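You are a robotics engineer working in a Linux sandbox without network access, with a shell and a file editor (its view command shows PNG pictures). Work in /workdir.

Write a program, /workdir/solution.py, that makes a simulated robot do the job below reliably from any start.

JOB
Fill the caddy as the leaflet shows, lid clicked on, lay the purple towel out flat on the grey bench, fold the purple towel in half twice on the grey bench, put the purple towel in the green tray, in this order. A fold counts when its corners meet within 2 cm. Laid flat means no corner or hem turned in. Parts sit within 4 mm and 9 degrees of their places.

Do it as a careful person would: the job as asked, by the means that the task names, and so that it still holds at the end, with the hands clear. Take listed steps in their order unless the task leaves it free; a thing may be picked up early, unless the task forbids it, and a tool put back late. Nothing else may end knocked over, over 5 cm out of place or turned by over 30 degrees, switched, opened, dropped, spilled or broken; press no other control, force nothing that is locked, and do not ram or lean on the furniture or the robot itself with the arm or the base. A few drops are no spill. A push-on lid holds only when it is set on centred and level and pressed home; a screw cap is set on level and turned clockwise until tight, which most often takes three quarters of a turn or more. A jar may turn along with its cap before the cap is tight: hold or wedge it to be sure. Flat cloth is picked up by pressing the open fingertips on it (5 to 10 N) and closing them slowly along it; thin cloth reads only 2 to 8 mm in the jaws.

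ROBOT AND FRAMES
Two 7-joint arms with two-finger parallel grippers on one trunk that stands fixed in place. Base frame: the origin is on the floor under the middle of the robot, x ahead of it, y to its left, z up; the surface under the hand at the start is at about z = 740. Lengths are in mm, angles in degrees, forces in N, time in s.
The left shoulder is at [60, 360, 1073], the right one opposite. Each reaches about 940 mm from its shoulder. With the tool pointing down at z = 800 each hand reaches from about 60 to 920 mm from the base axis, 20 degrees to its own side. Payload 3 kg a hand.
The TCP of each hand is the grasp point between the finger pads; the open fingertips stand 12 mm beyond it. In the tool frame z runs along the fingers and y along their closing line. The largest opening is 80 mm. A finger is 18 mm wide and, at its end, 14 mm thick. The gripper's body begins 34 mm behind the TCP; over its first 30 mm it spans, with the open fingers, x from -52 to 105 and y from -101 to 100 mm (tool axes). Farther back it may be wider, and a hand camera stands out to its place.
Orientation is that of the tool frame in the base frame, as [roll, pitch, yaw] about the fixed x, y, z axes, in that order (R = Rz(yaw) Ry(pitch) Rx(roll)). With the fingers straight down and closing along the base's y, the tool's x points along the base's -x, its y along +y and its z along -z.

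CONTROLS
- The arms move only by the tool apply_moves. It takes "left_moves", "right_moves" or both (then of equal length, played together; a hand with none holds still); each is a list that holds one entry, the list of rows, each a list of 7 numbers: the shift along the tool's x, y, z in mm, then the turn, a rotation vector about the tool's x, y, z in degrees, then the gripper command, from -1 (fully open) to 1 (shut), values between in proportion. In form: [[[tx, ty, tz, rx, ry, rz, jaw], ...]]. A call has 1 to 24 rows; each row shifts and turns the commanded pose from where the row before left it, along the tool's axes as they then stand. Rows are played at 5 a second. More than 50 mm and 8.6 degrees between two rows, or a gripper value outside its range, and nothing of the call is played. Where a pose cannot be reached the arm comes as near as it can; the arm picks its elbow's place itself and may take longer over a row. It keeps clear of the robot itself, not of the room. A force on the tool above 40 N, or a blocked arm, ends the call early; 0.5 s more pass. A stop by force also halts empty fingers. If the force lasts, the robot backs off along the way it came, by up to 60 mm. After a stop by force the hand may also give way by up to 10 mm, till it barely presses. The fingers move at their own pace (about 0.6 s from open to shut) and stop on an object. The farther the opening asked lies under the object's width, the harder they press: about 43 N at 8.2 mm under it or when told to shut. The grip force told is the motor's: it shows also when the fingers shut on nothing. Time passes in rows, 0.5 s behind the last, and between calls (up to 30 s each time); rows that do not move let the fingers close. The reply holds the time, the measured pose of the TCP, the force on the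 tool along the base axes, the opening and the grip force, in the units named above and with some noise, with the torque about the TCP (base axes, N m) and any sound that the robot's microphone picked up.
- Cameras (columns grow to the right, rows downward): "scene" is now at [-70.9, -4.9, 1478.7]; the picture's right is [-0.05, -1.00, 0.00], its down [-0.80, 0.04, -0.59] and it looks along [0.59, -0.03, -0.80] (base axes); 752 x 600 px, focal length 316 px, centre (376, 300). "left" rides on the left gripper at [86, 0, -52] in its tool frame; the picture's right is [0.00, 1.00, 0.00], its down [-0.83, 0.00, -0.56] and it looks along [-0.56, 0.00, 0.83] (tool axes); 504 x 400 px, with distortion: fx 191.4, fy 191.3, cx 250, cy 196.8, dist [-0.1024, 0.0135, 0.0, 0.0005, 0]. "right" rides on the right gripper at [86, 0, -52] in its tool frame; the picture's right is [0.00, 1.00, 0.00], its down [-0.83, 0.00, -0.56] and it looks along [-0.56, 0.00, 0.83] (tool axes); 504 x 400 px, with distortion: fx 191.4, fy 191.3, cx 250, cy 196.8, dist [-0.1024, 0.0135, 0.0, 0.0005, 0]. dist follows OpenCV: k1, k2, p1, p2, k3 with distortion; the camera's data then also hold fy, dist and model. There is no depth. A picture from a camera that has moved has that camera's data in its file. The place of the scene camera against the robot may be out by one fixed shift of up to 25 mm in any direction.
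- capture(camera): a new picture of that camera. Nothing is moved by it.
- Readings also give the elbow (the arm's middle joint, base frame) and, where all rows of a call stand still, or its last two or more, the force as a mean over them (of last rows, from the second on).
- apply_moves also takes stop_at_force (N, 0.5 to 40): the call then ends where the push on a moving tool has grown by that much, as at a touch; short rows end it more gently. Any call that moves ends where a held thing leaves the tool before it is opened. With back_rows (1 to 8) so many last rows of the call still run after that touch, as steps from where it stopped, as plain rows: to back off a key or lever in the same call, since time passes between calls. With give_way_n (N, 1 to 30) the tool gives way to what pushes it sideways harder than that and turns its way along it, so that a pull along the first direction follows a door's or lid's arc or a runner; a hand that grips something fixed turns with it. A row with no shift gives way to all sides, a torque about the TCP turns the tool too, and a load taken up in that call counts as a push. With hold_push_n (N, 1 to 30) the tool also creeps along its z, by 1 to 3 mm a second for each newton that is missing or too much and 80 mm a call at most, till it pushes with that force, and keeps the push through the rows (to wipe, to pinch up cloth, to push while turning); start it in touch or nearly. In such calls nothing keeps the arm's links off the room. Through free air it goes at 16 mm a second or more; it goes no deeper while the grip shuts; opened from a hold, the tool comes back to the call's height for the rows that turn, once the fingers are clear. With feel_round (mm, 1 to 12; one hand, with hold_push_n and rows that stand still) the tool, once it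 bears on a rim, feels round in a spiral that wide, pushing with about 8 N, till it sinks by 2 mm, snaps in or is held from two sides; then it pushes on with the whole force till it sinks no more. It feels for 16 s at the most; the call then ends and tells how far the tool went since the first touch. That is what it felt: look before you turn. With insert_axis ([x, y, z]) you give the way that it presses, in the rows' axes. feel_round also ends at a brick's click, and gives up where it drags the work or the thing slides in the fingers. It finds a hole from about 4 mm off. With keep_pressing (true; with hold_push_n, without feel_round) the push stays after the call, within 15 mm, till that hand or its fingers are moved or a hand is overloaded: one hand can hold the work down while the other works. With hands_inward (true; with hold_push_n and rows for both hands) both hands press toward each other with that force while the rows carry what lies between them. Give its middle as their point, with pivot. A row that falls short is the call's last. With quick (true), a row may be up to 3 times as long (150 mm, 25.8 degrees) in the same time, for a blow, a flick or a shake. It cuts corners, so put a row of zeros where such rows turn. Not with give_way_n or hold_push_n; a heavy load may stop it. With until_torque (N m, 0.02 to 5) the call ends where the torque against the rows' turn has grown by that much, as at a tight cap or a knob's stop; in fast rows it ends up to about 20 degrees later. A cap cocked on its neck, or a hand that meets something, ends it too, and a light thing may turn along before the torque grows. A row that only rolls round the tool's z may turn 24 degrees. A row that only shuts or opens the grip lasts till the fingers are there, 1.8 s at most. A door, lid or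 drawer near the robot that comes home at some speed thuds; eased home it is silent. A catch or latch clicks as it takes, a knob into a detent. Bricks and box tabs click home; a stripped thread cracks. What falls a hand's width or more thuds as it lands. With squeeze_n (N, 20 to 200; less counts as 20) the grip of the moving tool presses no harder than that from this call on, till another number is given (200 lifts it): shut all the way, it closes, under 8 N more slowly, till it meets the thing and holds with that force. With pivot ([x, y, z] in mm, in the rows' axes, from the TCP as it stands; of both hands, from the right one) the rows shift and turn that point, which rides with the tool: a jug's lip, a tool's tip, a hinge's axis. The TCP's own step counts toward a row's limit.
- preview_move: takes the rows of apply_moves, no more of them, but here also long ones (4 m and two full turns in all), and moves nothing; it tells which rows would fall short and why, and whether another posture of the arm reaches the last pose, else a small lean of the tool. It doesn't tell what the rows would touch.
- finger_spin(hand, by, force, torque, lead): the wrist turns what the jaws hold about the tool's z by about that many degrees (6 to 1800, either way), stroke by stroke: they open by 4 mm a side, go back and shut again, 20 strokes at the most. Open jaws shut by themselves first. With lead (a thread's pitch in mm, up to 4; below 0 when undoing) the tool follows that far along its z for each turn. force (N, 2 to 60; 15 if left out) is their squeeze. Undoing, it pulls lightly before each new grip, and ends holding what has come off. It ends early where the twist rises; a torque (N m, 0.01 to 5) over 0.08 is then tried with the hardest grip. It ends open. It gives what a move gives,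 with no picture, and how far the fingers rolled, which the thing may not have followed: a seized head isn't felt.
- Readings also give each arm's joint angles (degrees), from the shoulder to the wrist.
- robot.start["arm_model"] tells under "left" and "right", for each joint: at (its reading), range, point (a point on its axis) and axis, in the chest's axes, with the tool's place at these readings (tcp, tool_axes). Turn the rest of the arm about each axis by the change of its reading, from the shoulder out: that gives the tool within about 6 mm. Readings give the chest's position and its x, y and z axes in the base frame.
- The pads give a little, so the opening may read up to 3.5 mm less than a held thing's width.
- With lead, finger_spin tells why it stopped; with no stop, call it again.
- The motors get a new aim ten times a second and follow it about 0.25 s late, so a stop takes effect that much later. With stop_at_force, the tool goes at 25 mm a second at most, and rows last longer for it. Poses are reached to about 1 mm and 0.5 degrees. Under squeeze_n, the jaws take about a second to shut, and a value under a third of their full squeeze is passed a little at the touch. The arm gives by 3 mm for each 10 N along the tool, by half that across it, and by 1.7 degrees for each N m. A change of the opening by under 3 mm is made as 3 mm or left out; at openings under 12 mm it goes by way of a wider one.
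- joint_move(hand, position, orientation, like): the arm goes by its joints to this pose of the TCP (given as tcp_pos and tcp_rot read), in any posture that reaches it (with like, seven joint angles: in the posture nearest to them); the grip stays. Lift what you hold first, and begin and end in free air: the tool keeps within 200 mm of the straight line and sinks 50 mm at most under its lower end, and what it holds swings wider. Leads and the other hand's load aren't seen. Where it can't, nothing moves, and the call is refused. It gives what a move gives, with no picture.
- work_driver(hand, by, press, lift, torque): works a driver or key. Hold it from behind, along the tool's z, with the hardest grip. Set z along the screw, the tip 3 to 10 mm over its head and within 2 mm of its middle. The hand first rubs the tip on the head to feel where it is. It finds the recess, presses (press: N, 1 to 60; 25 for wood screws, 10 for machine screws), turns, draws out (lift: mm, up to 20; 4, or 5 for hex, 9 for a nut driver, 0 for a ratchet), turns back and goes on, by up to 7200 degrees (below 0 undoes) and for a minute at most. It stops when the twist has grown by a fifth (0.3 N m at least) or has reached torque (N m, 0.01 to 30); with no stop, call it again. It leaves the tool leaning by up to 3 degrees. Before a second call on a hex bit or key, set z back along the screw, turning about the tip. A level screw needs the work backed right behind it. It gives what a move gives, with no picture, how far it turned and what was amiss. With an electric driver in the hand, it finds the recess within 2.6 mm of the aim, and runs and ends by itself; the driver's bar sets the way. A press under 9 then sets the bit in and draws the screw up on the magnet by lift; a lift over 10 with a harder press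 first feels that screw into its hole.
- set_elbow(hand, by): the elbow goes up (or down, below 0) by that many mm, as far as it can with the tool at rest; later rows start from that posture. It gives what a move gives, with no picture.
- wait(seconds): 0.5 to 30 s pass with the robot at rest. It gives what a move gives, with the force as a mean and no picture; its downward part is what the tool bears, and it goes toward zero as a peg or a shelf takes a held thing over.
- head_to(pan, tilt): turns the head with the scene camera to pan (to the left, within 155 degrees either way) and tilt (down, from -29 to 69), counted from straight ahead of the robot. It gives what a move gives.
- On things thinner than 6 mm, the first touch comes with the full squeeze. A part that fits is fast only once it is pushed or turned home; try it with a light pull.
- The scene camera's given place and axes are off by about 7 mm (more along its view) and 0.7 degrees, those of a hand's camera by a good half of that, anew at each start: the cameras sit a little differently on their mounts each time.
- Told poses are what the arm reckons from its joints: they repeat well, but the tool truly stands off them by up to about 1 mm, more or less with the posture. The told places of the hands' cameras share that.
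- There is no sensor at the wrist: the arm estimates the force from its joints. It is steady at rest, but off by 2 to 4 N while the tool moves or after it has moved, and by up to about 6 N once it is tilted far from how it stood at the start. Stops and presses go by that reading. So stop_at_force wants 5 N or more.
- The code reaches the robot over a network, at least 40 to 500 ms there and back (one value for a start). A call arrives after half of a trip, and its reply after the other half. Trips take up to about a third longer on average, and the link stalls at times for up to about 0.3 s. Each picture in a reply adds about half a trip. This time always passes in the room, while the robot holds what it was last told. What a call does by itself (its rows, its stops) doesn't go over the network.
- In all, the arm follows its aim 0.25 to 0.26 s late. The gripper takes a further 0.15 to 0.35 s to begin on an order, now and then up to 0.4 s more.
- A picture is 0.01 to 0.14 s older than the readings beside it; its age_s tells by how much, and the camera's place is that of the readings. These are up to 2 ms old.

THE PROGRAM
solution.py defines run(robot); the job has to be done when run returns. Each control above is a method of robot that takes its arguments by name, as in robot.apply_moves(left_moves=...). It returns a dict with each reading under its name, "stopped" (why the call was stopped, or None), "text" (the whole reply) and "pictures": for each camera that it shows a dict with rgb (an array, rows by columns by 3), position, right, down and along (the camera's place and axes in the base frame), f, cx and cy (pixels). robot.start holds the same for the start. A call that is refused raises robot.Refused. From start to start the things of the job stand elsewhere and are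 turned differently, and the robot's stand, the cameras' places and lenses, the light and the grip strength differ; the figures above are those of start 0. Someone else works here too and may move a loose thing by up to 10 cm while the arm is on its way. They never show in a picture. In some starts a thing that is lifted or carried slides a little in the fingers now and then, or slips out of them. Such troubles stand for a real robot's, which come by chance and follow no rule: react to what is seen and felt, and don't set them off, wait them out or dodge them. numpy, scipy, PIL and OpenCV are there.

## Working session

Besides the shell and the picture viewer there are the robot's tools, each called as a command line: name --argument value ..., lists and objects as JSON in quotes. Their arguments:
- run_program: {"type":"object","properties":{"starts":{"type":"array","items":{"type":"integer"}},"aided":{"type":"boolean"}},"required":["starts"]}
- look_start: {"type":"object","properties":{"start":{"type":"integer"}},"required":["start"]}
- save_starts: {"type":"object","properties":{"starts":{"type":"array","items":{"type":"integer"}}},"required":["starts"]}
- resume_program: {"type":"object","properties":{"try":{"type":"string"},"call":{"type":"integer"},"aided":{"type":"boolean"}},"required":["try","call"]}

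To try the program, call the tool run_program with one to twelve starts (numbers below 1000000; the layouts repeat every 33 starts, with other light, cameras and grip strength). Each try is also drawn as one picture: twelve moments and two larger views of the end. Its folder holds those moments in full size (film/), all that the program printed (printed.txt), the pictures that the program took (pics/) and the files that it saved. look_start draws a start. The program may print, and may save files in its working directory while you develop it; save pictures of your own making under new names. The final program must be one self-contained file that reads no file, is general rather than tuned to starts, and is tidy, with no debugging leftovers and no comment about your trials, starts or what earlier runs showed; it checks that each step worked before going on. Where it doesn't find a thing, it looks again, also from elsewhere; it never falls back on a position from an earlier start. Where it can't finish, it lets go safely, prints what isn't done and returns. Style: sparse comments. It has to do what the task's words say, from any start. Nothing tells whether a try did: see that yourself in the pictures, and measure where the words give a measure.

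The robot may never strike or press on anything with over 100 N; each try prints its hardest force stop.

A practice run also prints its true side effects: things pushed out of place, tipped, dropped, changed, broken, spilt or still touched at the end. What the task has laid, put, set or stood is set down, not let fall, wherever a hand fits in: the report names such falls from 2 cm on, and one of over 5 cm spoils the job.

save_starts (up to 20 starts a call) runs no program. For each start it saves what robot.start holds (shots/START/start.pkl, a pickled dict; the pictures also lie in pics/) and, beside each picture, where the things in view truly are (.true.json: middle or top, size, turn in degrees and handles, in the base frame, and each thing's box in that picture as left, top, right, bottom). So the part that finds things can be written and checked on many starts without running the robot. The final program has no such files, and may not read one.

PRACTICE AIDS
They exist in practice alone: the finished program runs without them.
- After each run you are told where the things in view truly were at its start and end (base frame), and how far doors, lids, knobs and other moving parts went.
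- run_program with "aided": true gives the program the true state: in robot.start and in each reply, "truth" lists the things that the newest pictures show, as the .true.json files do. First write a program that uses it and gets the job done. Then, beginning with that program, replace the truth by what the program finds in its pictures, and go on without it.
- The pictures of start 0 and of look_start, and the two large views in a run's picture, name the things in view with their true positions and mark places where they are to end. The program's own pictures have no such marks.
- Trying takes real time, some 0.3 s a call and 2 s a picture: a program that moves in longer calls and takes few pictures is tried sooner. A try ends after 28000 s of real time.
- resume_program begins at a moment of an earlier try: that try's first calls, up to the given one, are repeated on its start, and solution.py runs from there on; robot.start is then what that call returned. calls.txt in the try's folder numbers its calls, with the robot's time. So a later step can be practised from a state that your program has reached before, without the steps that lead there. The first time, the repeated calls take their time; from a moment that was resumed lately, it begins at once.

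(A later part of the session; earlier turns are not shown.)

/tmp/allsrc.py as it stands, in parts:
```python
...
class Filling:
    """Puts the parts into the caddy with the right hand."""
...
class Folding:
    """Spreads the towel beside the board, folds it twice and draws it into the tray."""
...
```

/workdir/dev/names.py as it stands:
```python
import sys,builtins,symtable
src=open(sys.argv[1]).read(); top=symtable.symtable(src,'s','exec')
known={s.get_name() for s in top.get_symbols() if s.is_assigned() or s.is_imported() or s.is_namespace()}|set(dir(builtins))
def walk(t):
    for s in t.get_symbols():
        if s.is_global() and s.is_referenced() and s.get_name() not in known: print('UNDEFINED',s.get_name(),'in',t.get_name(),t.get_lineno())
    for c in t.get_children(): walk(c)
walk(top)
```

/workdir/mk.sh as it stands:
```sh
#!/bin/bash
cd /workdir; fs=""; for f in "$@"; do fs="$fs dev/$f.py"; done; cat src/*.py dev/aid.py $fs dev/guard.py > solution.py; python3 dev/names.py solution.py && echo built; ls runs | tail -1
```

```bash
cd /workdir; head -c 3000 runs/096_start519/calls.txt; echo; cat runs/096_start519/printed.txt | head; cat sum.py | head -60
```

```text
1 2.2 s apply_moves
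2 3.1 s apply_moves
3 4.1 s apply_moves
4 4.3 s capture
5 6.0 s apply_moves
6 6.1 s capture
7 9.4 s apply_moves
8 9.6 s capture
9 12.1 s apply_moves
10 12.2 s capture
11 15.0 s apply_moves
12 15.1 s capture
13 18.1 s apply_moves
14 18.2 s capture
15 21.6 s apply_moves
16 21.7 s capture
17 23.7 s apply_moves
18 23.9 s capture
19 25.7 s apply_moves
20 25.8 s capture
21 27.9 s apply_moves
22 28.1 s capture
23 30.8 s apply_moves
24 31.0 s capture
25 32.4 s apply_moves
26 32.5 s capture
27 34.4 s apply_moves
28 37.4 s apply_moves
29 37.6 s capture
30 38.7 s apply_moves
31 40.6 s apply_moves
32 42.6 s apply_moves
33 43.6 s apply_moves
34 47.1 s apply_moves
35 47.2 s capture
36 48.3 s apply_moves
37 51.3 s apply_moves
38 53.1 s apply_moves
39 54.2 s apply_moves
40 55.6 s apply_moves
41 55.8 s capture
42 57.4 s apply_moves
43 57.5 s capture
44 59.5 s apply_moves
45 59.6 s capture
46 61.5 s apply_moves
47 61.6 s capture
48 63.3 s apply_moves
49 65.7 s apply_moves
50 65.9 s capture
51 67.0 s apply_moves
52 68.5 s apply_moves
53 69.3 s apply_moves
54 71.3 s apply_moves
55 72.3 s apply_moves
56 73.6 s apply_moves
57 75.6 s joint_move
58 76.5 s apply_moves
59 76.6 s capture
60 77.7 s apply_moves
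61 78.5 s apply_moves
62 81.2 s apply_moves
63 84.2 s apply_moves
64 85.9 s apply_moves
65 86.9 s apply_moves
66 88.4 s apply_moves
67 88.5 s capture
68 90.2 s apply_moves
69 90.3 s capture
70 92.3 s apply_moves
71 92.5 s capture
72 95.4 s apply_moves
73 95.5 s capture
74 97.4 s apply_moves
75 99.2 s apply_moves
76 101.4 s joint_move
77 102.6 s apply_moves
78 105.5 s joint_move
79 107.2 s apply_moves
80 107.3 s capture
81 108.4 s apply_moves
82 109.3 s apply_moves
83 110.1 s apply_moves
84 111.0 s apply_moves
85 111.9 s apply_moves
86 112.7 s apply_moves
87 116.5 s apply_moves
88 118.5 s joint_move
89 119.6 s apply_moves
90 119.8 s capture
91 121.1 s apply_moves
92 122.8 s apply_moves
93 125.0 s joint_move
94 126.2 s apply_moves
95 129.0 s joint_move
96 130.5 s apply_moves
97 130.7 s capture
98 131.7 s apply_moves
99 132.9 s apply_moves
100 133.7 s apply_moves
101 136.8 s apply_moves
102 138.8 s joint_move
103 139.9 s apply_moves
104 140.1 s capture
105 141.3 s apply_moves
106 143.9 s apply_moves
107 146.1 s joint_move
108 147.3 s apply_moves
109 150.2 s joint_move
110 151.6 s apply_moves
111 151.7 s capture
112 152.8 s apply_moves
113 153.6 s apply_moves
114 154.5 s apply_moves
115 155.3 s apply_moves
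116 156.4 s apply_moves
117 157.3 s apply_moves
118 160.3 s apply_moves
119 162.2 s joint_move
120 163.3 s apply_moves
121 163.4 s capture
122 164.7 s apply_moves
123 167.3 s apply_moves
124 169.7 s joint_move
125 171.7 s apply_moves
126 174.5 s joint_move
127 175.9 s apply_moves
128 176.1 s capture
129 177.1 s apply_moves
130 178.0 s apply_moves
131 178.8 s apply_moves
132 179.8 s apply_moves
133 180.9 s apply_moves
134 181.8 s apply_moves
135 184.8 s apply_moves
136 186.7 s joint_move
137 187.8 s apply_moves
138 188.0 s capture
139 189.2 s apply_mo
Not done: filling the caddy: the block does not sit in its place
import sys,glob,re,collections
for p in sys.argv[1].split(','):
  for d in sorted(glob.glob('/workdir/runs/%s*'%p)):
    L=open(d+'/out.txt').read().split('\n'); print('==',d.split('/')[-1], next((l[7:] for l in L if l.startswith('>> VAR') and 'None' not in l),''))
    n=collections.Counter(l.split()[2] for l in L if l.startswith('>> CLOSE'))
    odd={k:v for k,v in n.items() if v!=2}
    if odd: print('  looks',odd)
    last=''; wall=[]
    for l in L:
        if l.startswith('#'): last=l.split('{')[0].split(' t=')[0]
        if l.startswith('>> WALL'): wall.append(int(l.split()[-1]))
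        elif l.startswith('>> CLOSE'):
            if ' False ' in l: print('  ',last.split()[0],l[3:150])
        elif l.startswith('>> SEE'):
            if '|' in l or len(sys.argv)>2: print('  ',re.sub(r'FLAT.*near \d+','FLAT',l[7:]))
        elif re.match(r'>> (END|TROUBLE|NOT THERE|MISSED|FAIL|MOVED|CLEAR|SHORT|CRASH|NOTE)|Not done',l): print('  ',last.split()[0],l[:330].replace('>> ',''))
        elif l.startswith('   !') and not re.search('snap|click|Held push|held push|pushes with',l) and (len(sys.argv)>2 or not re.search('put_in|set_down|press_lid',last) or 'thud' in l or 'left the' in l): print('  ',last,l[3:150])
        elif 'REFUSED' in l: print('  ',last,l[:120])
    print('   gaps',[l.split('pinch ')[-1] for l in L if l.startswith('GAPS')], 'wall %d'%min(wall) if wall and min(wall)<6 else '')
```

View /workdir/runs/096_start519/film.png

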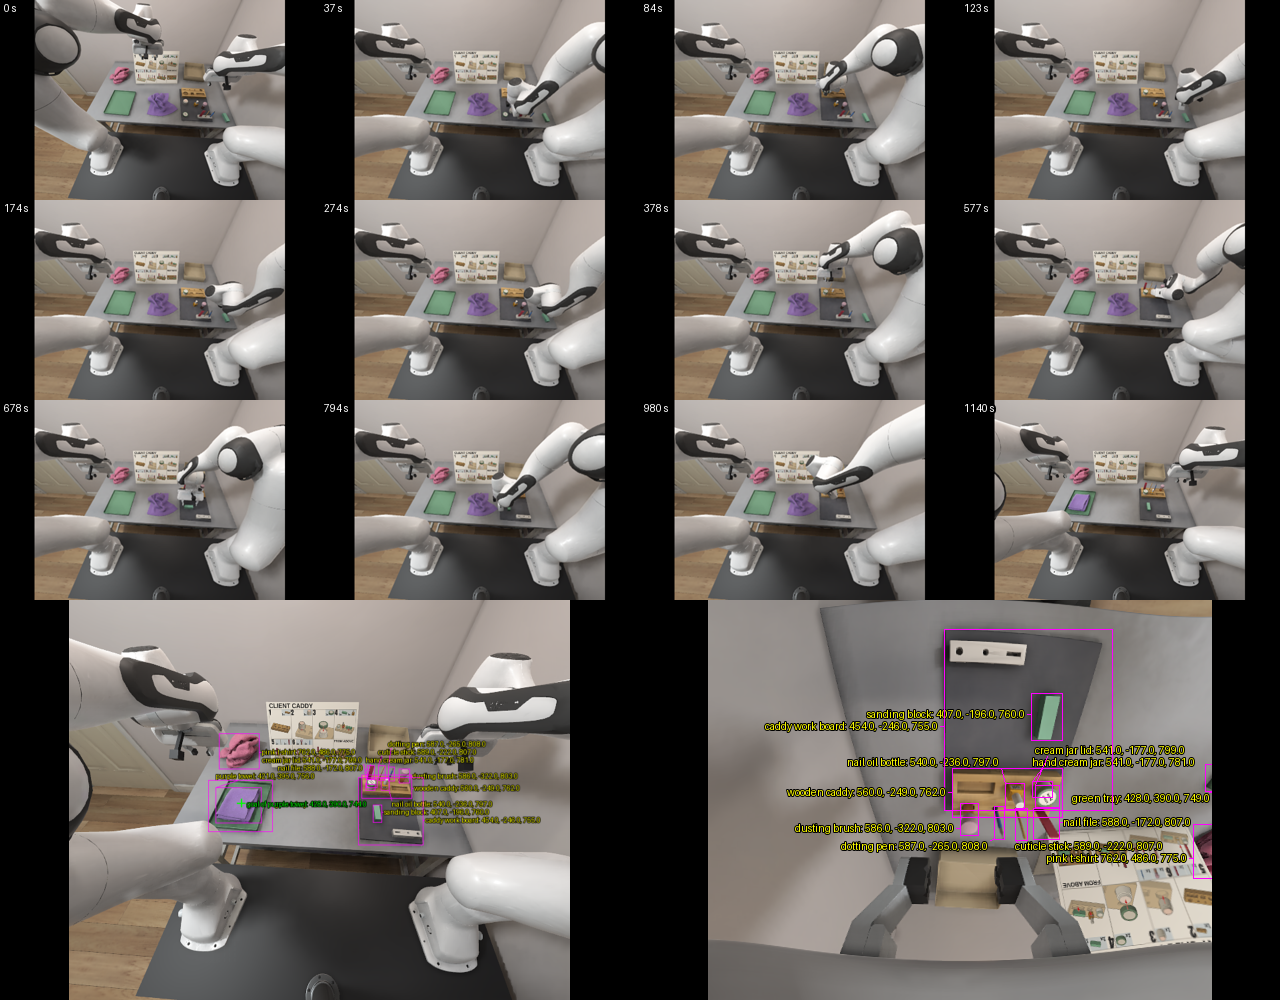

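View /workdir/runs/096_start522/film.png

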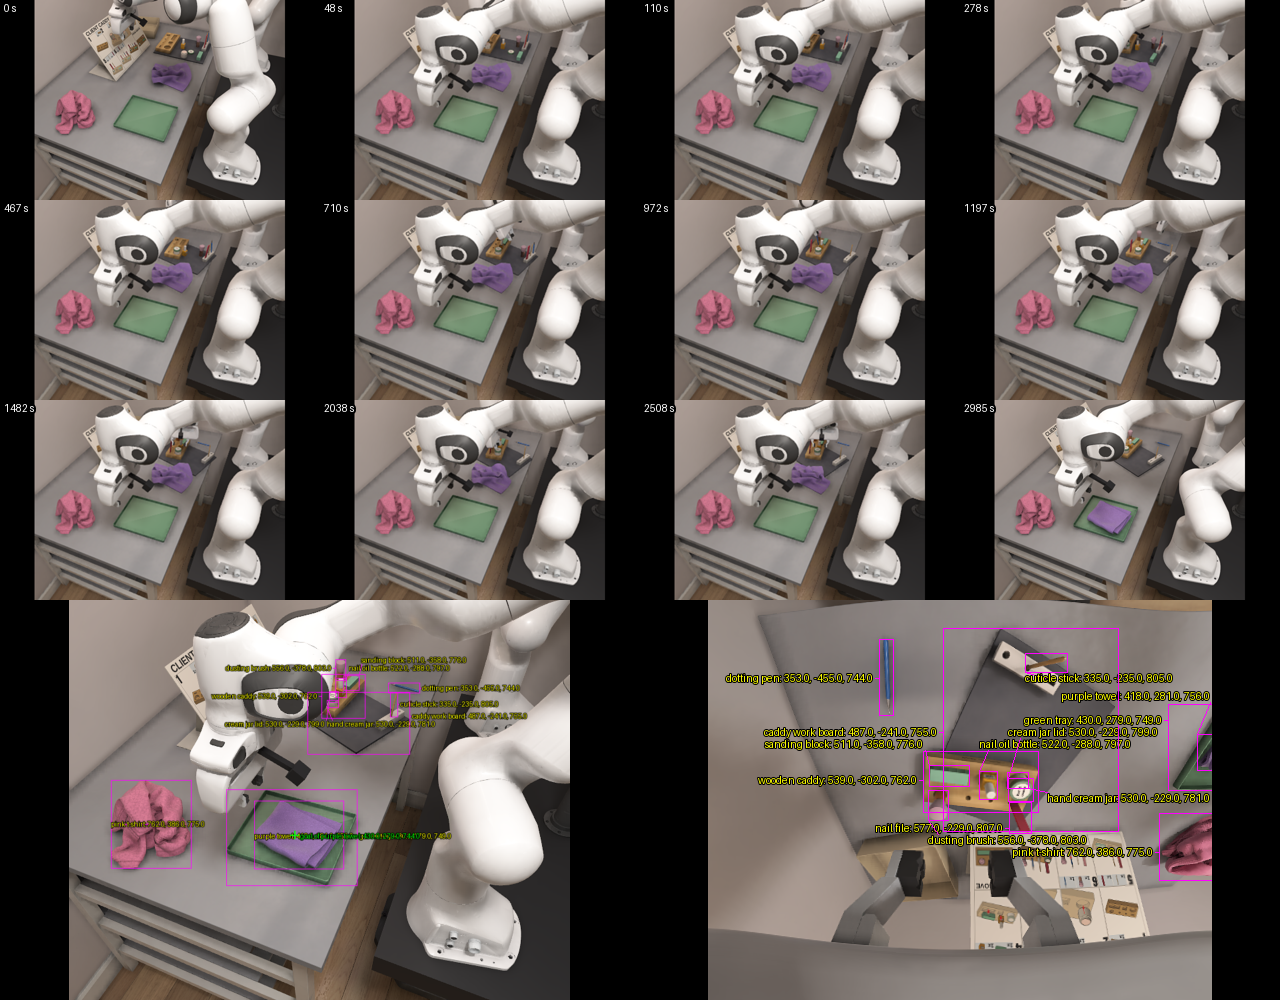

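View /workdir/runs/096_start524/film.png

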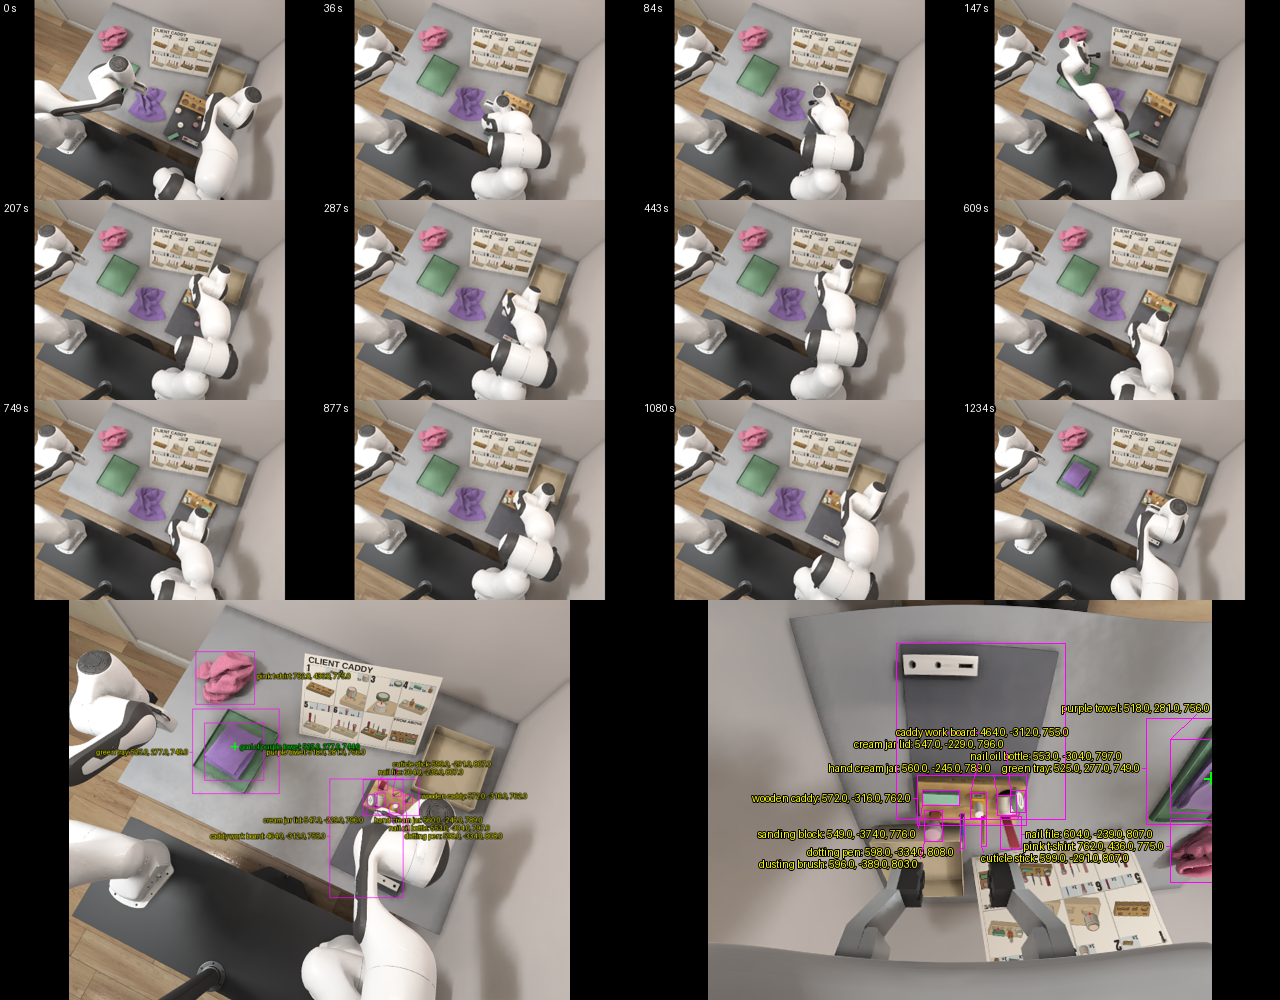

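```bash
cd /workdir; cat dev/aid.py dev/hooks.py dev/f2.py dev/cap.py dev/guard.py; nproc
```

```text
# ---- dev aids
import time, pickle
T0 = time.time()
LOG = []
TAG = ['']
_call = Rig.call
SKIP = ('t:', 'left_', 'right_', 'chest', 'head pan', 'taken', 'hardest', 'stops so')
def _traced(self, control, **kw):
    try:
        r = _call(self, control, **kw)
    except Exception as e:
        print('   REFUSED', control, e, flush=True); raise
    self.n = getattr(self, 'n', 0) + 1
    if control == 'capture':
        LOG.append((TAG[0], kw['camera'], dict(r), {k: v for k, v in self.state.items() if k not in ('pictures', 'arm_model')}))
        return r
    if not VERBOSE[0]: return r
    hs = [h for h in ('left', 'right') if h + '_moves' in kw or kw.get('hand') == h]
    opts = {k: v for k, v in kw.items() if not k.endswith('_moves') and k not in ('hand', 'position', 'orientation', 'like')}
    s = self.state
    print('#%d' % self.n, TAG[0], control[:5], opts or '', 't=%.1f' % s['t'], 'STOP' if r.get('stopped') else '',
          *['| %s p%s f%s gap %.1f gf %.0f q%s e%d' % (h[0], s[h + '_tcp_pos'], [round(x) for x in s[h + '_wrist_force']], s[h + '_finger_gap'], s[h + '_grasp_force'], [round(x) for x in s[h + '_joint angles']], s[h + '_elbow'][1]) for h in hs], 'real %.0f' % (time.time() - T0), flush=True)
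    for l in r['text'].split('\n'):
        if l.strip() and not l.startswith(SKIP) and 'joints allow' not in l: print('   !', l.split('; the commanded')[0][:400], flush=True)
    return r
VERBOSE = [True]
Rig.call = _traced
def tag(t): TAG[0] = t
def truth(r, name):
    for t in r.get('truth', []):
        if t['name'] == name and ('centre' in t or 'box' in t): return t
def save_log(name='log.pkl'): pickle.dump(LOG, open(name, 'wb'))
_init = Rig.__init__
def _resume_init(self, robot):
    if 'left_tcp_pos' not in robot.start or 'arm_model' not in robot.start:
        st = dict(robot.wait(seconds=0.5)); st['arm_model'] = pickle.loads(bytes.fromhex(ARM_MODEL)); robot.start = st
    _init(self, robot)
Rig.__init__ = _resume_init
ARM_MODEL = '80027d71002858040000006c65667471017d7102285802000000617471035d71042847403cb5c28f5c28f647403e1eb851eb851f473fe6b851eb851eb847405560000000000047bfd33333333333334740501147ae147ae147403d70a3d70a3d7165580500000072616e676571055d7106285d71072847c064800000000000474064800000000000655d71082847c058c00000000000474058c00000000000655d71092847c064800000000000474064800000000000655d710a28474018000000000000474065c00000000000655d710b2847c064800000000000474064800000000000655d710c2847c040800000000000474066600000000000655d710d2847c06a20000000000047405dc0000000000065655805000000706f696e74710e5d710f285d71102847404e000000000000474076800000000000470000000000000000655d71112847404e000000000000474076800000000000470000000000000000655d711228474068e33333333333474071bccccccccccd47407114cccccccccd655d71132847407053333333333347406f13333333333347406cfccccccccccd655d7114284740828e666666666647404e8ccccccccccd47406189999999999a655d7115284740828e666666666647404e8ccccccccccd47406189999999999a655d711628474084f4cccccccccd47403199999999999a474040c00000000000656558040000006178697371175d7118285d71192847000000000000000047000000000000000047bff0000000000000655d711a28473fdebedfa43fe5c9473fec10624dd2f1aa470000000000000000655d711b2847bfdc2a9930be0ded473fcedc5d6388659547bfebae147ae147ae655d711c28473fdf58e219652bd4473febe5c91d14e3bd47bf79652bd3c36113655d711d2847bfe91d14e3bcd35b473fdc6a7ef9db22d1473fdbac710cb295ea655d711e28473fdf79a6b50b0f28473febdcc63f14120647bf56f0068db8bac7655d711f2847bf4d7dbf487fcb92473f6205bc01a36e2f473ff000000000000065655806000000736c6964657371205d7121288989898989898965580300000074637071225d712328474084f5999999999a4740314ccccccccccd47c050a000000000006558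09000000746f6f6c5f6178657371245d7125285d71262847bff0000000000000473f33a92a3055326147bf4d7dbf487fcb92655d712728473f33a92a30553261473ff000000000000047bf6205bc01a36e2f655d712828473f4d7dbf487fcb9247bf6205bc01a36e2f47bff00000000000006565755805000000726967687471297d712a2868035d712b2847bfe6b851eb851eb847c03635c28f5c28f6473fc0a3d70a3d70a44740618fae147ae148473faeb851eb851eb847404edeb851eb851f47bfe33333333333336568055d712c285d712d2847c064800000000000474064800000000000655d712e2847c058c00000000000474058c00000000000655d712f2847c064800000000000474064800000000000655d713028474018000000000000474065c00000000000655d71312847c064800000000000474064800000000000655d71322847c040800000000000474066600000000000655d71332847c06a20000000000047405dc000000000006565680e5d7134285d71352847404e00000000000047c076800000000000470000000000000000655d71362847404e00000000000047c076800000000000470000000000000000655d71372847c04dc0000000000047c076680000000000474072480000000000655d713828474030e6666666666647c07674cccccccccd4740743b3333333333655d713928474078a1999999999a47c076b3333333333347406ad00000000000655d713a28474078a1999999999a47c076b3333333333347406ad00000000000655d713b2847407e21999999999a47c076c3333333333347405ad9999999999a656568175d713c285d713d28470000000000000000470000000000000000473ff0000000000000655d713e28473f8999999999999a473fefff2e48e8a71e470000000000000000655d713f2847bfd832ca57a786c2473f73404ea4a8c155473feda027525460aa655d714028473f85182a9930be0e473fefff2e48e8a71e47bf4d7dbf487fcb92655d714128473fec2de00d1b717647bf8374bc6a7ef9db47bfde52bd3c361134655d714228473f85e9e1b089a027473fefff2e48e8a71e470000000000000000655d71432847bf33a92a3055326147000000000000000047bff0000000000000656568205d714428898989898989896568225d71452847407e21999999999a47c076c3333333333347401d99999999999a6568245d7146285d71472847bff0000000000000473f33a92a30553261473f33a92a30553261655d714828473f33a92a30553261473ff0000000000000470000000000000000655d71492847bf33a92a3055326147000000000000000047bff0000000000000656575752e'
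import os, re, builtins
START = int(re.search(r'start(\d+)', os.getcwd()).group(1)) if re.search(r'start(\d+)', os.getcwd()) else 0
_out = open('out.txt', 'w')
def print(*a, flush=True): builtins.print(*a, file=_out, flush=True)
RUN = int(re.search(r'(\d+)_start', os.getcwd()).group(1)) if re.search(r'(\d+)_start', os.getcwd()) else 0
NAMES = dict(jar='hand cream jar', lid='cream jar lid', block='sanding block', bottle='nail oil bottle', file='nail file', stick='cuticle stick', brush='dusting brush', pen='dotting pen')
np.set_printoptions(precision=1, suppress=True, linewidth=200)
def last_truth(name):
    for t in LOG[-1][2].get('truth', []):
        if t['name'] == name and 'centre' in t: return t
def ypr(R): return '%d/%d' % (heading(np.cross(R[:, 1], UP)), np.degrees(np.arctan2(R[2, 0], -R[2, 2])))
def hook(cls, name, after=None):
    f = getattr(cls, name)
    def g(self, *a, **k):
        old = TAG[0]; p = next((x for x in a if isinstance(x, Thing)), None)
        TAG[0] = ((p.name + ' ') if p else '') + name
        try:
            r = f(self, *a, **k)
            if after: after(self, r, *a)
            return r
        except Trouble as e:
            print('>> TROUBLE', TAG[0], e); raise
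        except Slip:
            if name == 'carry': print('>> NOTE slip', TAG[0], self.hand.pose.p, self.hand.gap)
            raise
        finally: TAG[0] = old
    setattr(cls, name, g)
def _close(self, r, part):
    t = last_truth(NAMES[part.name]); c = last_truth('wooden caddy'); s = ''
    if t and part.pose is not None:
        s = 'err %s tilt %.1f/%s' % (part.pose(part.middle) - t['centre'], part.pose.tilt, t['tilt'])
        if part.period: s += ' yaw %.1f' % wrap(heading(part.pose.R[:, 0]) - t['yaw'] - 90, 360 if part.name == 'bottle' and self.label_known else part.period)
        if c: s += ' true miss %s' % (np.array(t['centre']) - c['centre'] - part.seat - part.middle + [0, 0, 14])
    print('>> CLOSE', part.name, r, '%.2f' % SCORE[0], s)
SCORE = [0]
_measure = Filling.measure
def measure(self, part, views):
    r = _measure(self, part, views); SCORE[0] = r[1]
    if 'still' in TAG[0]: print('   measure', len(views), '%.2f' % r[1], r[0](part.middle) - part.pose(part.middle), 'tilt %.1f' % r[0].tilt)
    return r
Filling.measure = measure
hook(Filling, 'close_look', _close)
hook(Filling, 'calibrate', lambda s, r: print('>> MOUNT', s.hand.mount, s.caddy.pose.p))
hook(Filling, 'plan', lambda s, r, p, g: print('>> PLAN', p.name, '%.0f' % r[0], r[1] and (ypr((p.pose * r[1].tool).R), ypr((r[2] * r[1].tool).R), r[1].width, r[1].tool.p)))
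FITS = []
_fit = fit
def fit(*a, **k):
    r = _fit(*a, **k); FITS.append(r[1]); return r
def _inhand(s, r, p, g, held, v, spread, slides):
    print('>> INHAND', p.name, '%.2f/%.2f' % tuple(FITS[-2:]), 'foot', r.p - held.p, 'turn', turn_of(r.R @ held.R.T))
    if slides and FITS[-1] > FITS[-2] + .14 and norm(r.p - held.p) > 2:
        t = last_truth(NAMES[p.name]); print('>> NOTE slid', p.name, '%.2f/%.2f' % tuple(FITS[-2:]), r(p.middle) - held(p.middle), t and v.tool.inv()(t['centre']) - held(p.middle))
hook(Filling, 'in_hand', _inhand)
hook(Filling, 'still_there', lambda s, r, *a: r or print('>> NOT THERE'))
hook(Filling, 'pick_up', lambda s, r, p, g: r is None and print('>> MISSED', p.name))
for n in ('survey', 'find', 'find_label', 'put_in', 'set_down', 'carry', 'overlook', 'press_lid', 'lean', 'let_go', 'install', 'find_caddy'): hook(Filling, n)
_track = Filling.track_caddy
def track(self, view, screens=()):
    old = self.caddy.pose; r = _track(self, view, screens); print('   caddy', r, old.offset_to(self.caddy.pose)); return r
Filling.track_caddy = track

hook(Filling, 'disturbed', lambda s, r: r and print('>> NOTE disturbed', [p.name for p in r]))
hook(Filling, 'candidates', lambda s, r, p, v: print('>> NOTE candidates', p.name, [(q(p.middle).round().tolist(), round(q.tilt)) for q in r], last_truth(NAMES[p.name]) and (last_truth(NAMES[p.name])['centre'], last_truth(NAMES[p.name])['tilt'])))
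_lower = Filling.lower_in
def lower_in(self, *a):
    n = self.hand.rig.n; r = _lower(self, *a)
    d = self.hand.pose.p - a[0].p; sw = unit(a[0].R[:2, 1]); ax = np.array([across(sw) * np.sign(across(sw) @ a[0].R[:2, 0]), sw])
    k = sum('stop_at' in l for l in open('out.txt').read().split('\n#%d ' % (n + 1))[-1].split('\n'))
    print('>> %s' % ('NOTE' if k > 1 or not r and 'lid' not in TAG[0] else 'LOW'), 'lower_in', TAG[0], r, 'tries', k, vec(ax @ d[:2], d[2]))
    return r
Filling.lower_in = lower_in
_review = Filling.review
def review(self, views, doubt=0.35):
    old = {n: p.pose for n, p in self.parts.items()}; _review(self, views, doubt)
    for n, p in self.parts.items():
        if doubt < 1 and p.pose is not old[n]: print('>> NOTE review', n, old[n] and old[n].p, p.pose.p, last_truth(NAMES[n]) and last_truth(NAMES[n])['centre'])
Filling.review = review
_withdraw = Room.withdraw
Room.withdraw = lambda s, h: (print('>> NOTE withdraw', TAG[0]), _withdraw(s, h))[1]
_frun = Filling.run
def frun(self):
    try: _frun(self)
    finally:
        self.room.look_from(self.hand, [eye_at(self.caddy.pose([-40, 0, 240]), down(0, 20))])
        c = last_truth('wooden caddy'); C = Pose([*c['centre'][:2], 748], yawed(c['yaw'] + 90)); s = []
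        for p in self.parts.values():
            t = last_truth(NAMES[p.name])
            s.append('%s %s' % (p.name, t and '%s t%.0f%s' % (ii(C.inv()(t['centre']) - p.seat - p.middle), t['tilt'], ' y%.0f' % wrap(t['yaw'] - c['yaw'], 360 / len(p.turns)) if p.period else '')))
        print('>> END t=%.0f' % self.hand.rig.state['t'], '; '.join(s))
        WALL[0] = self.room
Filling.run = frun
class Cap(Exception): pass
_c3 = Rig.call
def _capped(self, control, **kw):
    if self.state['t'] > CAP: raise Cap('time cap')
    return _c3(self, control, **kw)
Rig.call = _capped
CAP = 900
_run = run
def run(robot):
    import traceback
    try: _run(robot)
    except Exception:
        print('>> CRASH', ' | '.join(l.strip() for l in traceback.format_exc().split('\n')[-7:] if l.strip() and '~' not in l and '^' not in l))
    finally: save_log()
2
```

```bash
cd /workdir; cat > dev/nt.py <<'E'
Folding.run = lambda s: None
CAP = 215
Filling.run = _frun
E
./mk.sh hooks f2 cap nt; for s in 522 524; do echo $s; awk '{printf "%s:%s%s ", $1,$2,substr($4,1,1)}' runs/096_start$s/calls.txt | cut -c1-2200; echo; done
```

```text
UNDEFINED ii in frun 1915
UNDEFINED WALL in frun 1915
built
096_start526
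522
1:2.8a 2:4.0a 3:5.0a 4:5.1c 5:6.5a 6:6.6c 7:9.9a 8:10.0c 9:12.6a 10:12.7c 11:15.3a 12:15.4c 13:18.3a 14:18.4c 15:21.0a 16:21.1c 17:22.9a 18:23.1c 19:24.2a 20:24.3c 21:25.9a 22:28.1a 23:28.2c 24:29.4a 25:30.2a 26:32.1a 27:32.9a 28:34.8a 29:35.8a 30:38.2a 31:38.3c 32:39.4a 33:42.0a 34:43.8a 35:44.8a 36:46.4a 37:46.5c 38:48.2a 39:48.3c 40:50.2a 41:50.3c 42:52.0a 43:52.1c 44:53.7a 45:57.3a 46:57.4c 47:59.1a 48:59.9a 49:61.8a 50:62.9a 51:66.1a 52:66.2c 53:67.2a 54:68.0a 55:68.8a 56:69.6a 57:72.1a 58:75.1a 59:75.9a 60:92.7a 61:94.5a 62:95.6a 63:97.0a 64:97.1c 65:98.7a 66:98.8c 67:100.2a 68:101.2a 69:101.5c 70:102.6a 71:103.4a 72:104.2a 73:105.5a 74:106.4a 75:107.2a 76:109.1a 77:110.1a 78:110.9a 79:111.0c 80:112.0a 81:112.8a 82:113.7a 83:114.5a 84:115.3a 85:117.8a 86:118.6a 87:121.6a 88:122.4a 89:139.2a 90:141.0a 91:142.2a 92:143.7a 93:143.8c 94:145.7a 95:145.8c 96:147.2a 97:148.2a 98:148.3c 99:149.4a 100:150.2a 101:151.5a 102:152.3a 103:153.1a 104:153.9a 105:154.7a 106:156.7a 107:157.7a 108:158.5a 109:158.6c 110:159.7a 111:160.5a 112:161.3a 113:162.1a 114:162.9a 115:165.7a 116:166.5a 117:169.5a 118:170.3a 119:187.2a 120:189.0a 121:190.0a 122:191.6a 123:191.7c 124:193.6a 125:193.7c 126:194.9a 127:196.1a 128:196.2c 129:197.4a 130:198.2a 131:199.5a 132:200.3a 133:201.2a 134:202.0a 135:203.9a 136:204.9a 137:205.7a 138:205.8c 139:206.9a 140:207.7a 141:208.5a 142:211.1a 143:212.1a 144:215.1a 145:216.0a 146:232.8a 147:234.7a 148:235.7a 149:237.4a 150:237.5c 151:239.3a 152:239.4c 153:240.7a 154:241.7a 155:241.8c 156:242.9a 157:243.7a 158:245.1a 159:245.8a 160:246.7a 161:248.4a 162:249.4a 163:250.2a 164:250.3c 165:251.3a 166:252.2a 167:253.0a 168:253.8a 169:256.4a 170:257.4a 171:260.4a 172:261.2a 173:278.1a 174:279.9a 175:280.9a 176:282.6a 177:282.7c 178:284.6a 179:284.7c 180:286.2a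 181:287.5a 182:287.6c 183:288.8a 184:289.6a 185:290.9a 186:291.7a 187:292.6a 188:294.5a 189:295.5a 190:296.3a 191:296.4c 192:297.4a 193:298.3a 194:299.1a 195:299.9a 196:300.7a 197:303.3a 198:304.3a 199:307.3a 200:308.1a 201:324.9a 202:326.6a 203:327.6a 204:329.2a 205:329.3c 206:331.1a 207:331.2c 208:332.5a 209:334.3a 210:334.4c 211:335.6a 212:336.4a 213:337.7a 214:338.5a 215:339.3a 216:340.1a 217:3

524
1:2.6a 2:4.0a 3:5.4a 4:5.5c 5:7.0a 6:7.2c 7:10.6a 8:10.8c 9:13.4a 10:13.6c 11:16.5a 12:16.7c 13:19.7a 14:19.8c 15:23.3a 16:23.5c 17:26.1a 18:26.3c 19:27.6a 20:27.8c 21:29.4a 22:30.5a 23:30.6c 24:33.0a 25:33.9a 26:35.7a 27:36.7a 28:38.4a 29:38.6c 30:39.7a 31:42.3a 32:44.2a 33:45.2a 34:46.5a 35:46.7c 36:48.4a 37:48.6c 38:50.6a 39:50.7c 40:52.6a 41:52.8c 42:54.5a 43:55.9a 44:58.4j 45:61.0j 46:63.5j 47:64.8a 48:65.1c 49:66.9a 50:68.9a 51:70.0a 52:71.0a 53:73.6j 54:76.2j 55:78.8j 56:81.4j 57:81.6c 58:82.7a 59:83.5a 60:84.4a 61:85.2a 62:86.1a 63:88.0a 64:88.9a 65:91.9a 66:92.8a 67:109.6a 68:111.5a 69:112.5a 70:114.8a 71:114.9c 72:117.8a 73:118.0c 74:120.2a 75:120.3c 76:121.7a 77:121.8c 78:123.8a 79:123.9c 80:125.8a 81:126.0c 82:128.2a 83:128.4c 84:130.2a 85:130.3c 86:132.2a 87:132.4c 88:134.3a 89:134.4c 90:146.8a 91:146.9c 92:151.7a 93:151.9c 94:154.7a 95:154.9c 96:157.3a 97:157.4c 98:158.8a 99:161.4j 100:161.6c 101:164.1a 102:164.3c 103:165.5a 104:165.6c 105:168.1a 106:168.2c 107:171.8a 108:171.9c 109:174.0a 110:176.7j 111:178.9j 112:180.1a 113:180.3c 114:182.0a 115:183.5a 116:184.5a 117:186.3a 118:188.6j 119:191.1j 120:192.2a 121:192.4c 122:195.8a 123:195.9c 124:197.7a 125:197.8c 126:201.4a 127:201.6c 128:205.0a 129:205.2c 130:206.7a 131:206.9c 132:210.6a 133:210.7c 134:211.8a 135:212.7a 136:215.3a 137:217.2a 138:218.3a 139:219.9a 140:220.1c 141:223.6a 142:223.8c 143:225.8a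 144:225.9c 145:227.9a 146:228.1c 147:229.8a 148:229.9c 149:232.0a 150:232.2c 151:235.6a 152:235.7c 153:238.5j 154:240.6j 155:240.8c 156:242.4a 157:244.8j 158:247.1j 159:247.3c 160:249.9a 161:251.3a 162:252.4a 163:257.7a 164:257.8c 165:259.0a 166:261.7a 167:263.5a 168:264.6a 169:265.6a 170:265.8c 171:270.4a 172:270.5c 173:272.2a 174:272.4c 175:274.1a 176:274.3c 177:277.6a 178:281.8a 179:281.9c 180:286.4a 181:286.6c 182:287.7a 183:287.9c 184:291.0a 185:293.2j 186:293.3c 187:294.3a 188:296.1a 189:297.0a 190:297.9a 191:299.3a 192:300.6a 193:300.7c 194:304.4a 195:304.5c 196:305.6a 197:306.4a 198:307.3a 199:308.2a 200:311.9a 201:313.4a 202:315.2a 203:316.5a 204:321.4a 205:321.6c 206:323.3a 207:323.4c 208:325.4a 209:325.6c 210:327.3a 211:327.5c 212:329.1a 213:330.8a 214:330.9c 215:331.9a 216:332.8a 217:
```

run_program --starts '[519,522,524]' --aided true

```text
start 519: the program ran to its end; ended at 215 s after 171 calls; force stops 0; side effects: none; picture: runs/097_start519/film.png
truly, at the start (base frame, mm): hand cream jar middle [453.0, -173.0, 765.0], turned -90.0 degrees; nail oil bottle middle [429.0, -259.0, 781.0], turned 20.0 degrees; sanding block middle [328.0, -479.0, 752.0], turned 10.0 degrees; nail file middle [316.0, -275.0, 805.0], turned -90.0 degrees; cuticle stick middle [317.0, -312.0, 805.0], turned -90.0 degrees; dotting pen middle [318.0, -352.0, 806.0], turned -90.0 degrees; dusting brush middle [406.0, -314.0, 787.0], turned 42.0 degrees; cream jar lid middle [335.0, -165.0, 754.0], turned 11.0 degrees; purple towel middle [444.0, 48.0, 754.0], its own corners [[460.0, 60.0, 743.0], [557.0, -28.0, 746.0], [390.0, -109.0, 743.0], [325.0, 146.0, 743.0]], 48% lying open; grey bench top [648.0, 52.0, 740.0], turned -90.0 degrees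; green tray top [428.0, 390.0, 744.0], turned -92.0 degrees; caddy work board middle [453.0, -253.0, 755.0], turned -90.0 degrees; wooden caddy middle [558.0, -253.0, 762.0], turned -90.0 degrees; caddy leaflet middle [773.0, 101.0, 873.0], turned -87.0 degrees
truly, at the end (base frame, mm): hand cream jar middle [541.0, -176.0, 781.0], turned -122.0 degrees; nail oil bottle middle [430.0, -251.0, 781.0], turned 18.0 degrees; sanding block middle [328.0, -479.0, 752.0], turned 10.0 degrees; nail file middle [316.0, -264.0, 805.0], turned -92.0 degrees; cuticle stick middle [312.0, -300.0, 805.0], turned -92.0 degrees; dotting pen middle [319.0, -336.0, 806.0], turned -128.0 degrees; dusting brush middle [405.0, -305.0, 787.0], turned 40.0 degrees; cream jar lid middle [541.0, -176.0, 799.0], turned 37.0 degrees; purple towel middle [444.0, 48.0, 754.0], its own corners [[460.0, 60.0, 743.0], [557.0, -28.0, 746.0], [390.0, -109.0, 743.0], [325.0, 146.0, 743.0]], 48% lying open; grey bench top [648.0, 52.0, 740.0], turned -90.0 degrees; green tray top [428.0, 390.0, 744.0], turned -92.0 degrees; caddy work board middle [454.0, -246.0, 755.0], turned -92.0 degrees; wooden caddy middle [559.0, -249.0, 762.0], turned -92.0 degrees; green tray middle [428.0, 390.0, 749.0], turned -92.0 degrees; pink t-shirt middle [762.0, 486.0, 775.0], its own corners (two of the hem, then the upper outer ends) [[786.0, 426.0, 741.0], [739.0, 476.0, 741.0], [772.0, 593.0, 741.0], [800.0, 510.0, 741.0]], the middle of its top edge [783.0, 502.0, 817.0], 17% lying open

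start 522: the program ran to its end; ended at 215 s after 169 calls; force stops 0; side effects: ct file is still touched; picture: runs/097_start522/film.png
truly, at the start (base frame, mm): hand cream jar middle [418.0, -259.0, 765.0], turned 179.0 degrees; nail oil bottle middle [453.0, -348.0, 781.0], turned -90.0 degrees; sanding block middle [323.0, -285.0, 760.0], turned -90.0 degrees; nail file middle [316.0, -375.0, 805.0], turned -90.0 degrees; cuticle stick middle [317.0, -412.0, 805.0], turned -90.0 degrees; dotting pen middle [318.0, -452.0, 806.0], turned -90.0 degrees; dusting brush middle [367.0, -401.0, 787.0], turned 69.0 degrees; cream jar lid middle [388.0, -313.0, 754.0], turned -90.0 degrees; purple towel middle [444.0, -52.0, 754.0], its own corners [[460.0, -40.0, 743.0], [557.0, -128.0, 746.0], [390.0, -209.0, 743.0], [326.0, 46.0, 743.0]], 48% lying open; grey bench top [648.0, -48.0, 740.0], turned -90.0 degrees; green tray top [430.0, 278.0, 744.0], turned -89.0 degrees; caddy leaflet middle [783.0, -108.0, 873.0], turned -93.0 degrees; wooden caddy middle [558.0, -353.0, 762.0], turned -90.0 degrees; caddy work board middle [453.0, -353.0, 755.0], turned -90.0 degrees; laundry bin middle [817.0, -471.0, 770.0], turned -77.0 degrees; green tray middle [430.0, 278.0, 749.0], turned -89.0 degrees
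truly, at the end (base frame, mm): hand cream jar middle [539.0, -280.0, 781.0], turned 119.0 degrees; nail oil bottle middle [538.0, -340.0, 797.0], turned -90.0 degrees; sanding block middle [538.0, -413.0, 776.0], turned -90.0 degrees; nail file middle [586.0, -276.0, 834.0], turned -91.0 degrees; cuticle stick middle [586.0, -320.0, 807.0], turned -150.0 degrees; dotting pen middle [318.0, -452.0, 806.0], turned -90.0 degrees; dusting brush middle [367.0, -401.0, 787.0], turned 69.0 degrees; cream jar lid middle [539.0, -280.0, 799.0], turned 180.0 degrees; purple towel middle [444.0, -52.0, 754.0], its own corners [[460.0, -40.0, 743.0], [557.0, -128.0, 746.0], [390.0, -209.0, 743.0], [326.0, 46.0, 743.0]], 48% lying open; grey bench top [648.0, -48.0, 740.0], turned -90.0 degrees; green tray top [430.0, 278.0, 744.0], turned -89.0 degrees; wooden caddy middle [558.0, -353.0, 762.0], turned -90.0 degrees; caddy work board middle [453.0, -353.0, 755.0], turned -90.0 degrees; caddy leaflet middle [783.0, -108.0, 873.0], turned -93.0 degrees; laundry bin middle [817.0, -471.0, 770.0], turned -77.0 degrees; green tray middle [430.0, 278.0, 749.0], turned -89.0 degrees

start 524: the program ran to its end; ended at 216 s after 162 calls; force stops 0; side effects: none; picture: runs/097_start524/film.png
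truly, at the start (base frame, mm): hand cream jar middle [467.0, -212.0, 765.0], turned 164.0 degrees; nail oil bottle middle [478.0, -355.0, 781.0], turned 103.0 degrees; sanding block middle [299.0, -250.0, 760.0], turned -40.0 degrees; nail file middle [316.0, -325.0, 805.0], turned -90.0 degrees; cuticle stick middle [317.0, -362.0, 805.0], turned -90.0 degrees; dotting pen middle [318.0, -402.0, 806.0], turned -90.0 degrees; dusting brush middle [420.0, -347.0, 787.0], turned 30.0 degrees; cream jar lid middle [388.0, -263.0, 754.0], turned -90.0 degrees; purple towel middle [444.0, -2.0, 754.0], its own corners [[460.0, 10.0, 743.0], [557.0, -78.0, 746.0], [390.0, -159.0, 743.0], [326.0, 96.0, 743.0]], 48% lying open; grey bench top [648.0, 2.0, 740.0], turned -90.0 degrees; green tray top [525.0, 277.0, 744.0], turned -92.0 degrees; wooden caddy middle [558.0, -303.0, 762.0], turned -90.0 degrees; caddy work board middle [453.0, -303.0, 755.0], turned -90.0 degrees; laundry bin middle [773.0, -434.0, 770.0], turned -88.0 degrees; green tray middle [525.0, 277.0, 749.0], turned -92.0 degrees
truly, at the end (base frame, mm): hand cream jar middle [539.0, -230.0, 781.0], turned 165.0 degrees; nail oil bottle middle [538.0, -290.0, 797.0], turned -90.0 degrees; sanding block middle [537.0, -362.0, 776.0], turned -90.0 degrees; nail file middle [316.0, -325.0, 805.0], turned -90.0 degrees; cuticle stick middle [583.0, -273.0, 807.0], turned -165.0 degrees; dotting pen middle [318.0, -402.0, 806.0], turned -90.0 degrees; dusting brush middle [420.0, -347.0, 787.0], turned 30.0 degrees; cream jar lid middle [539.0, -230.0, 799.0], turned 1.0 degrees; purple towel middle [444.0, -2.0, 754.0], its own corners [[460.0, 10.0, 743.0], [557.0, -78.0, 746.0], [390.0, -159.0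, 743.0], [326.0, 96.0, 743.0]], 48% lying open; grey bench top [648.0, 2.0, 740.0], turned -90.0 degrees; green tray top [525.0, 277.0, 744.0], turned -92.0 degrees; wooden caddy middle [558.0, -303.0, 762.0], turned -90.0 degrees; caddy work board middle [453.0, -303.0, 755.0], turned -90.0 degrees; laundry bin middle [773.0, -434.0, 770.0], turned -88.0 degrees; caddy leaflet middle [820.0, -77.0, 873.0], turned -76.0 degrees; green tray middle [525.0, 277.0, 749.0], turned -92.0 degrees
```

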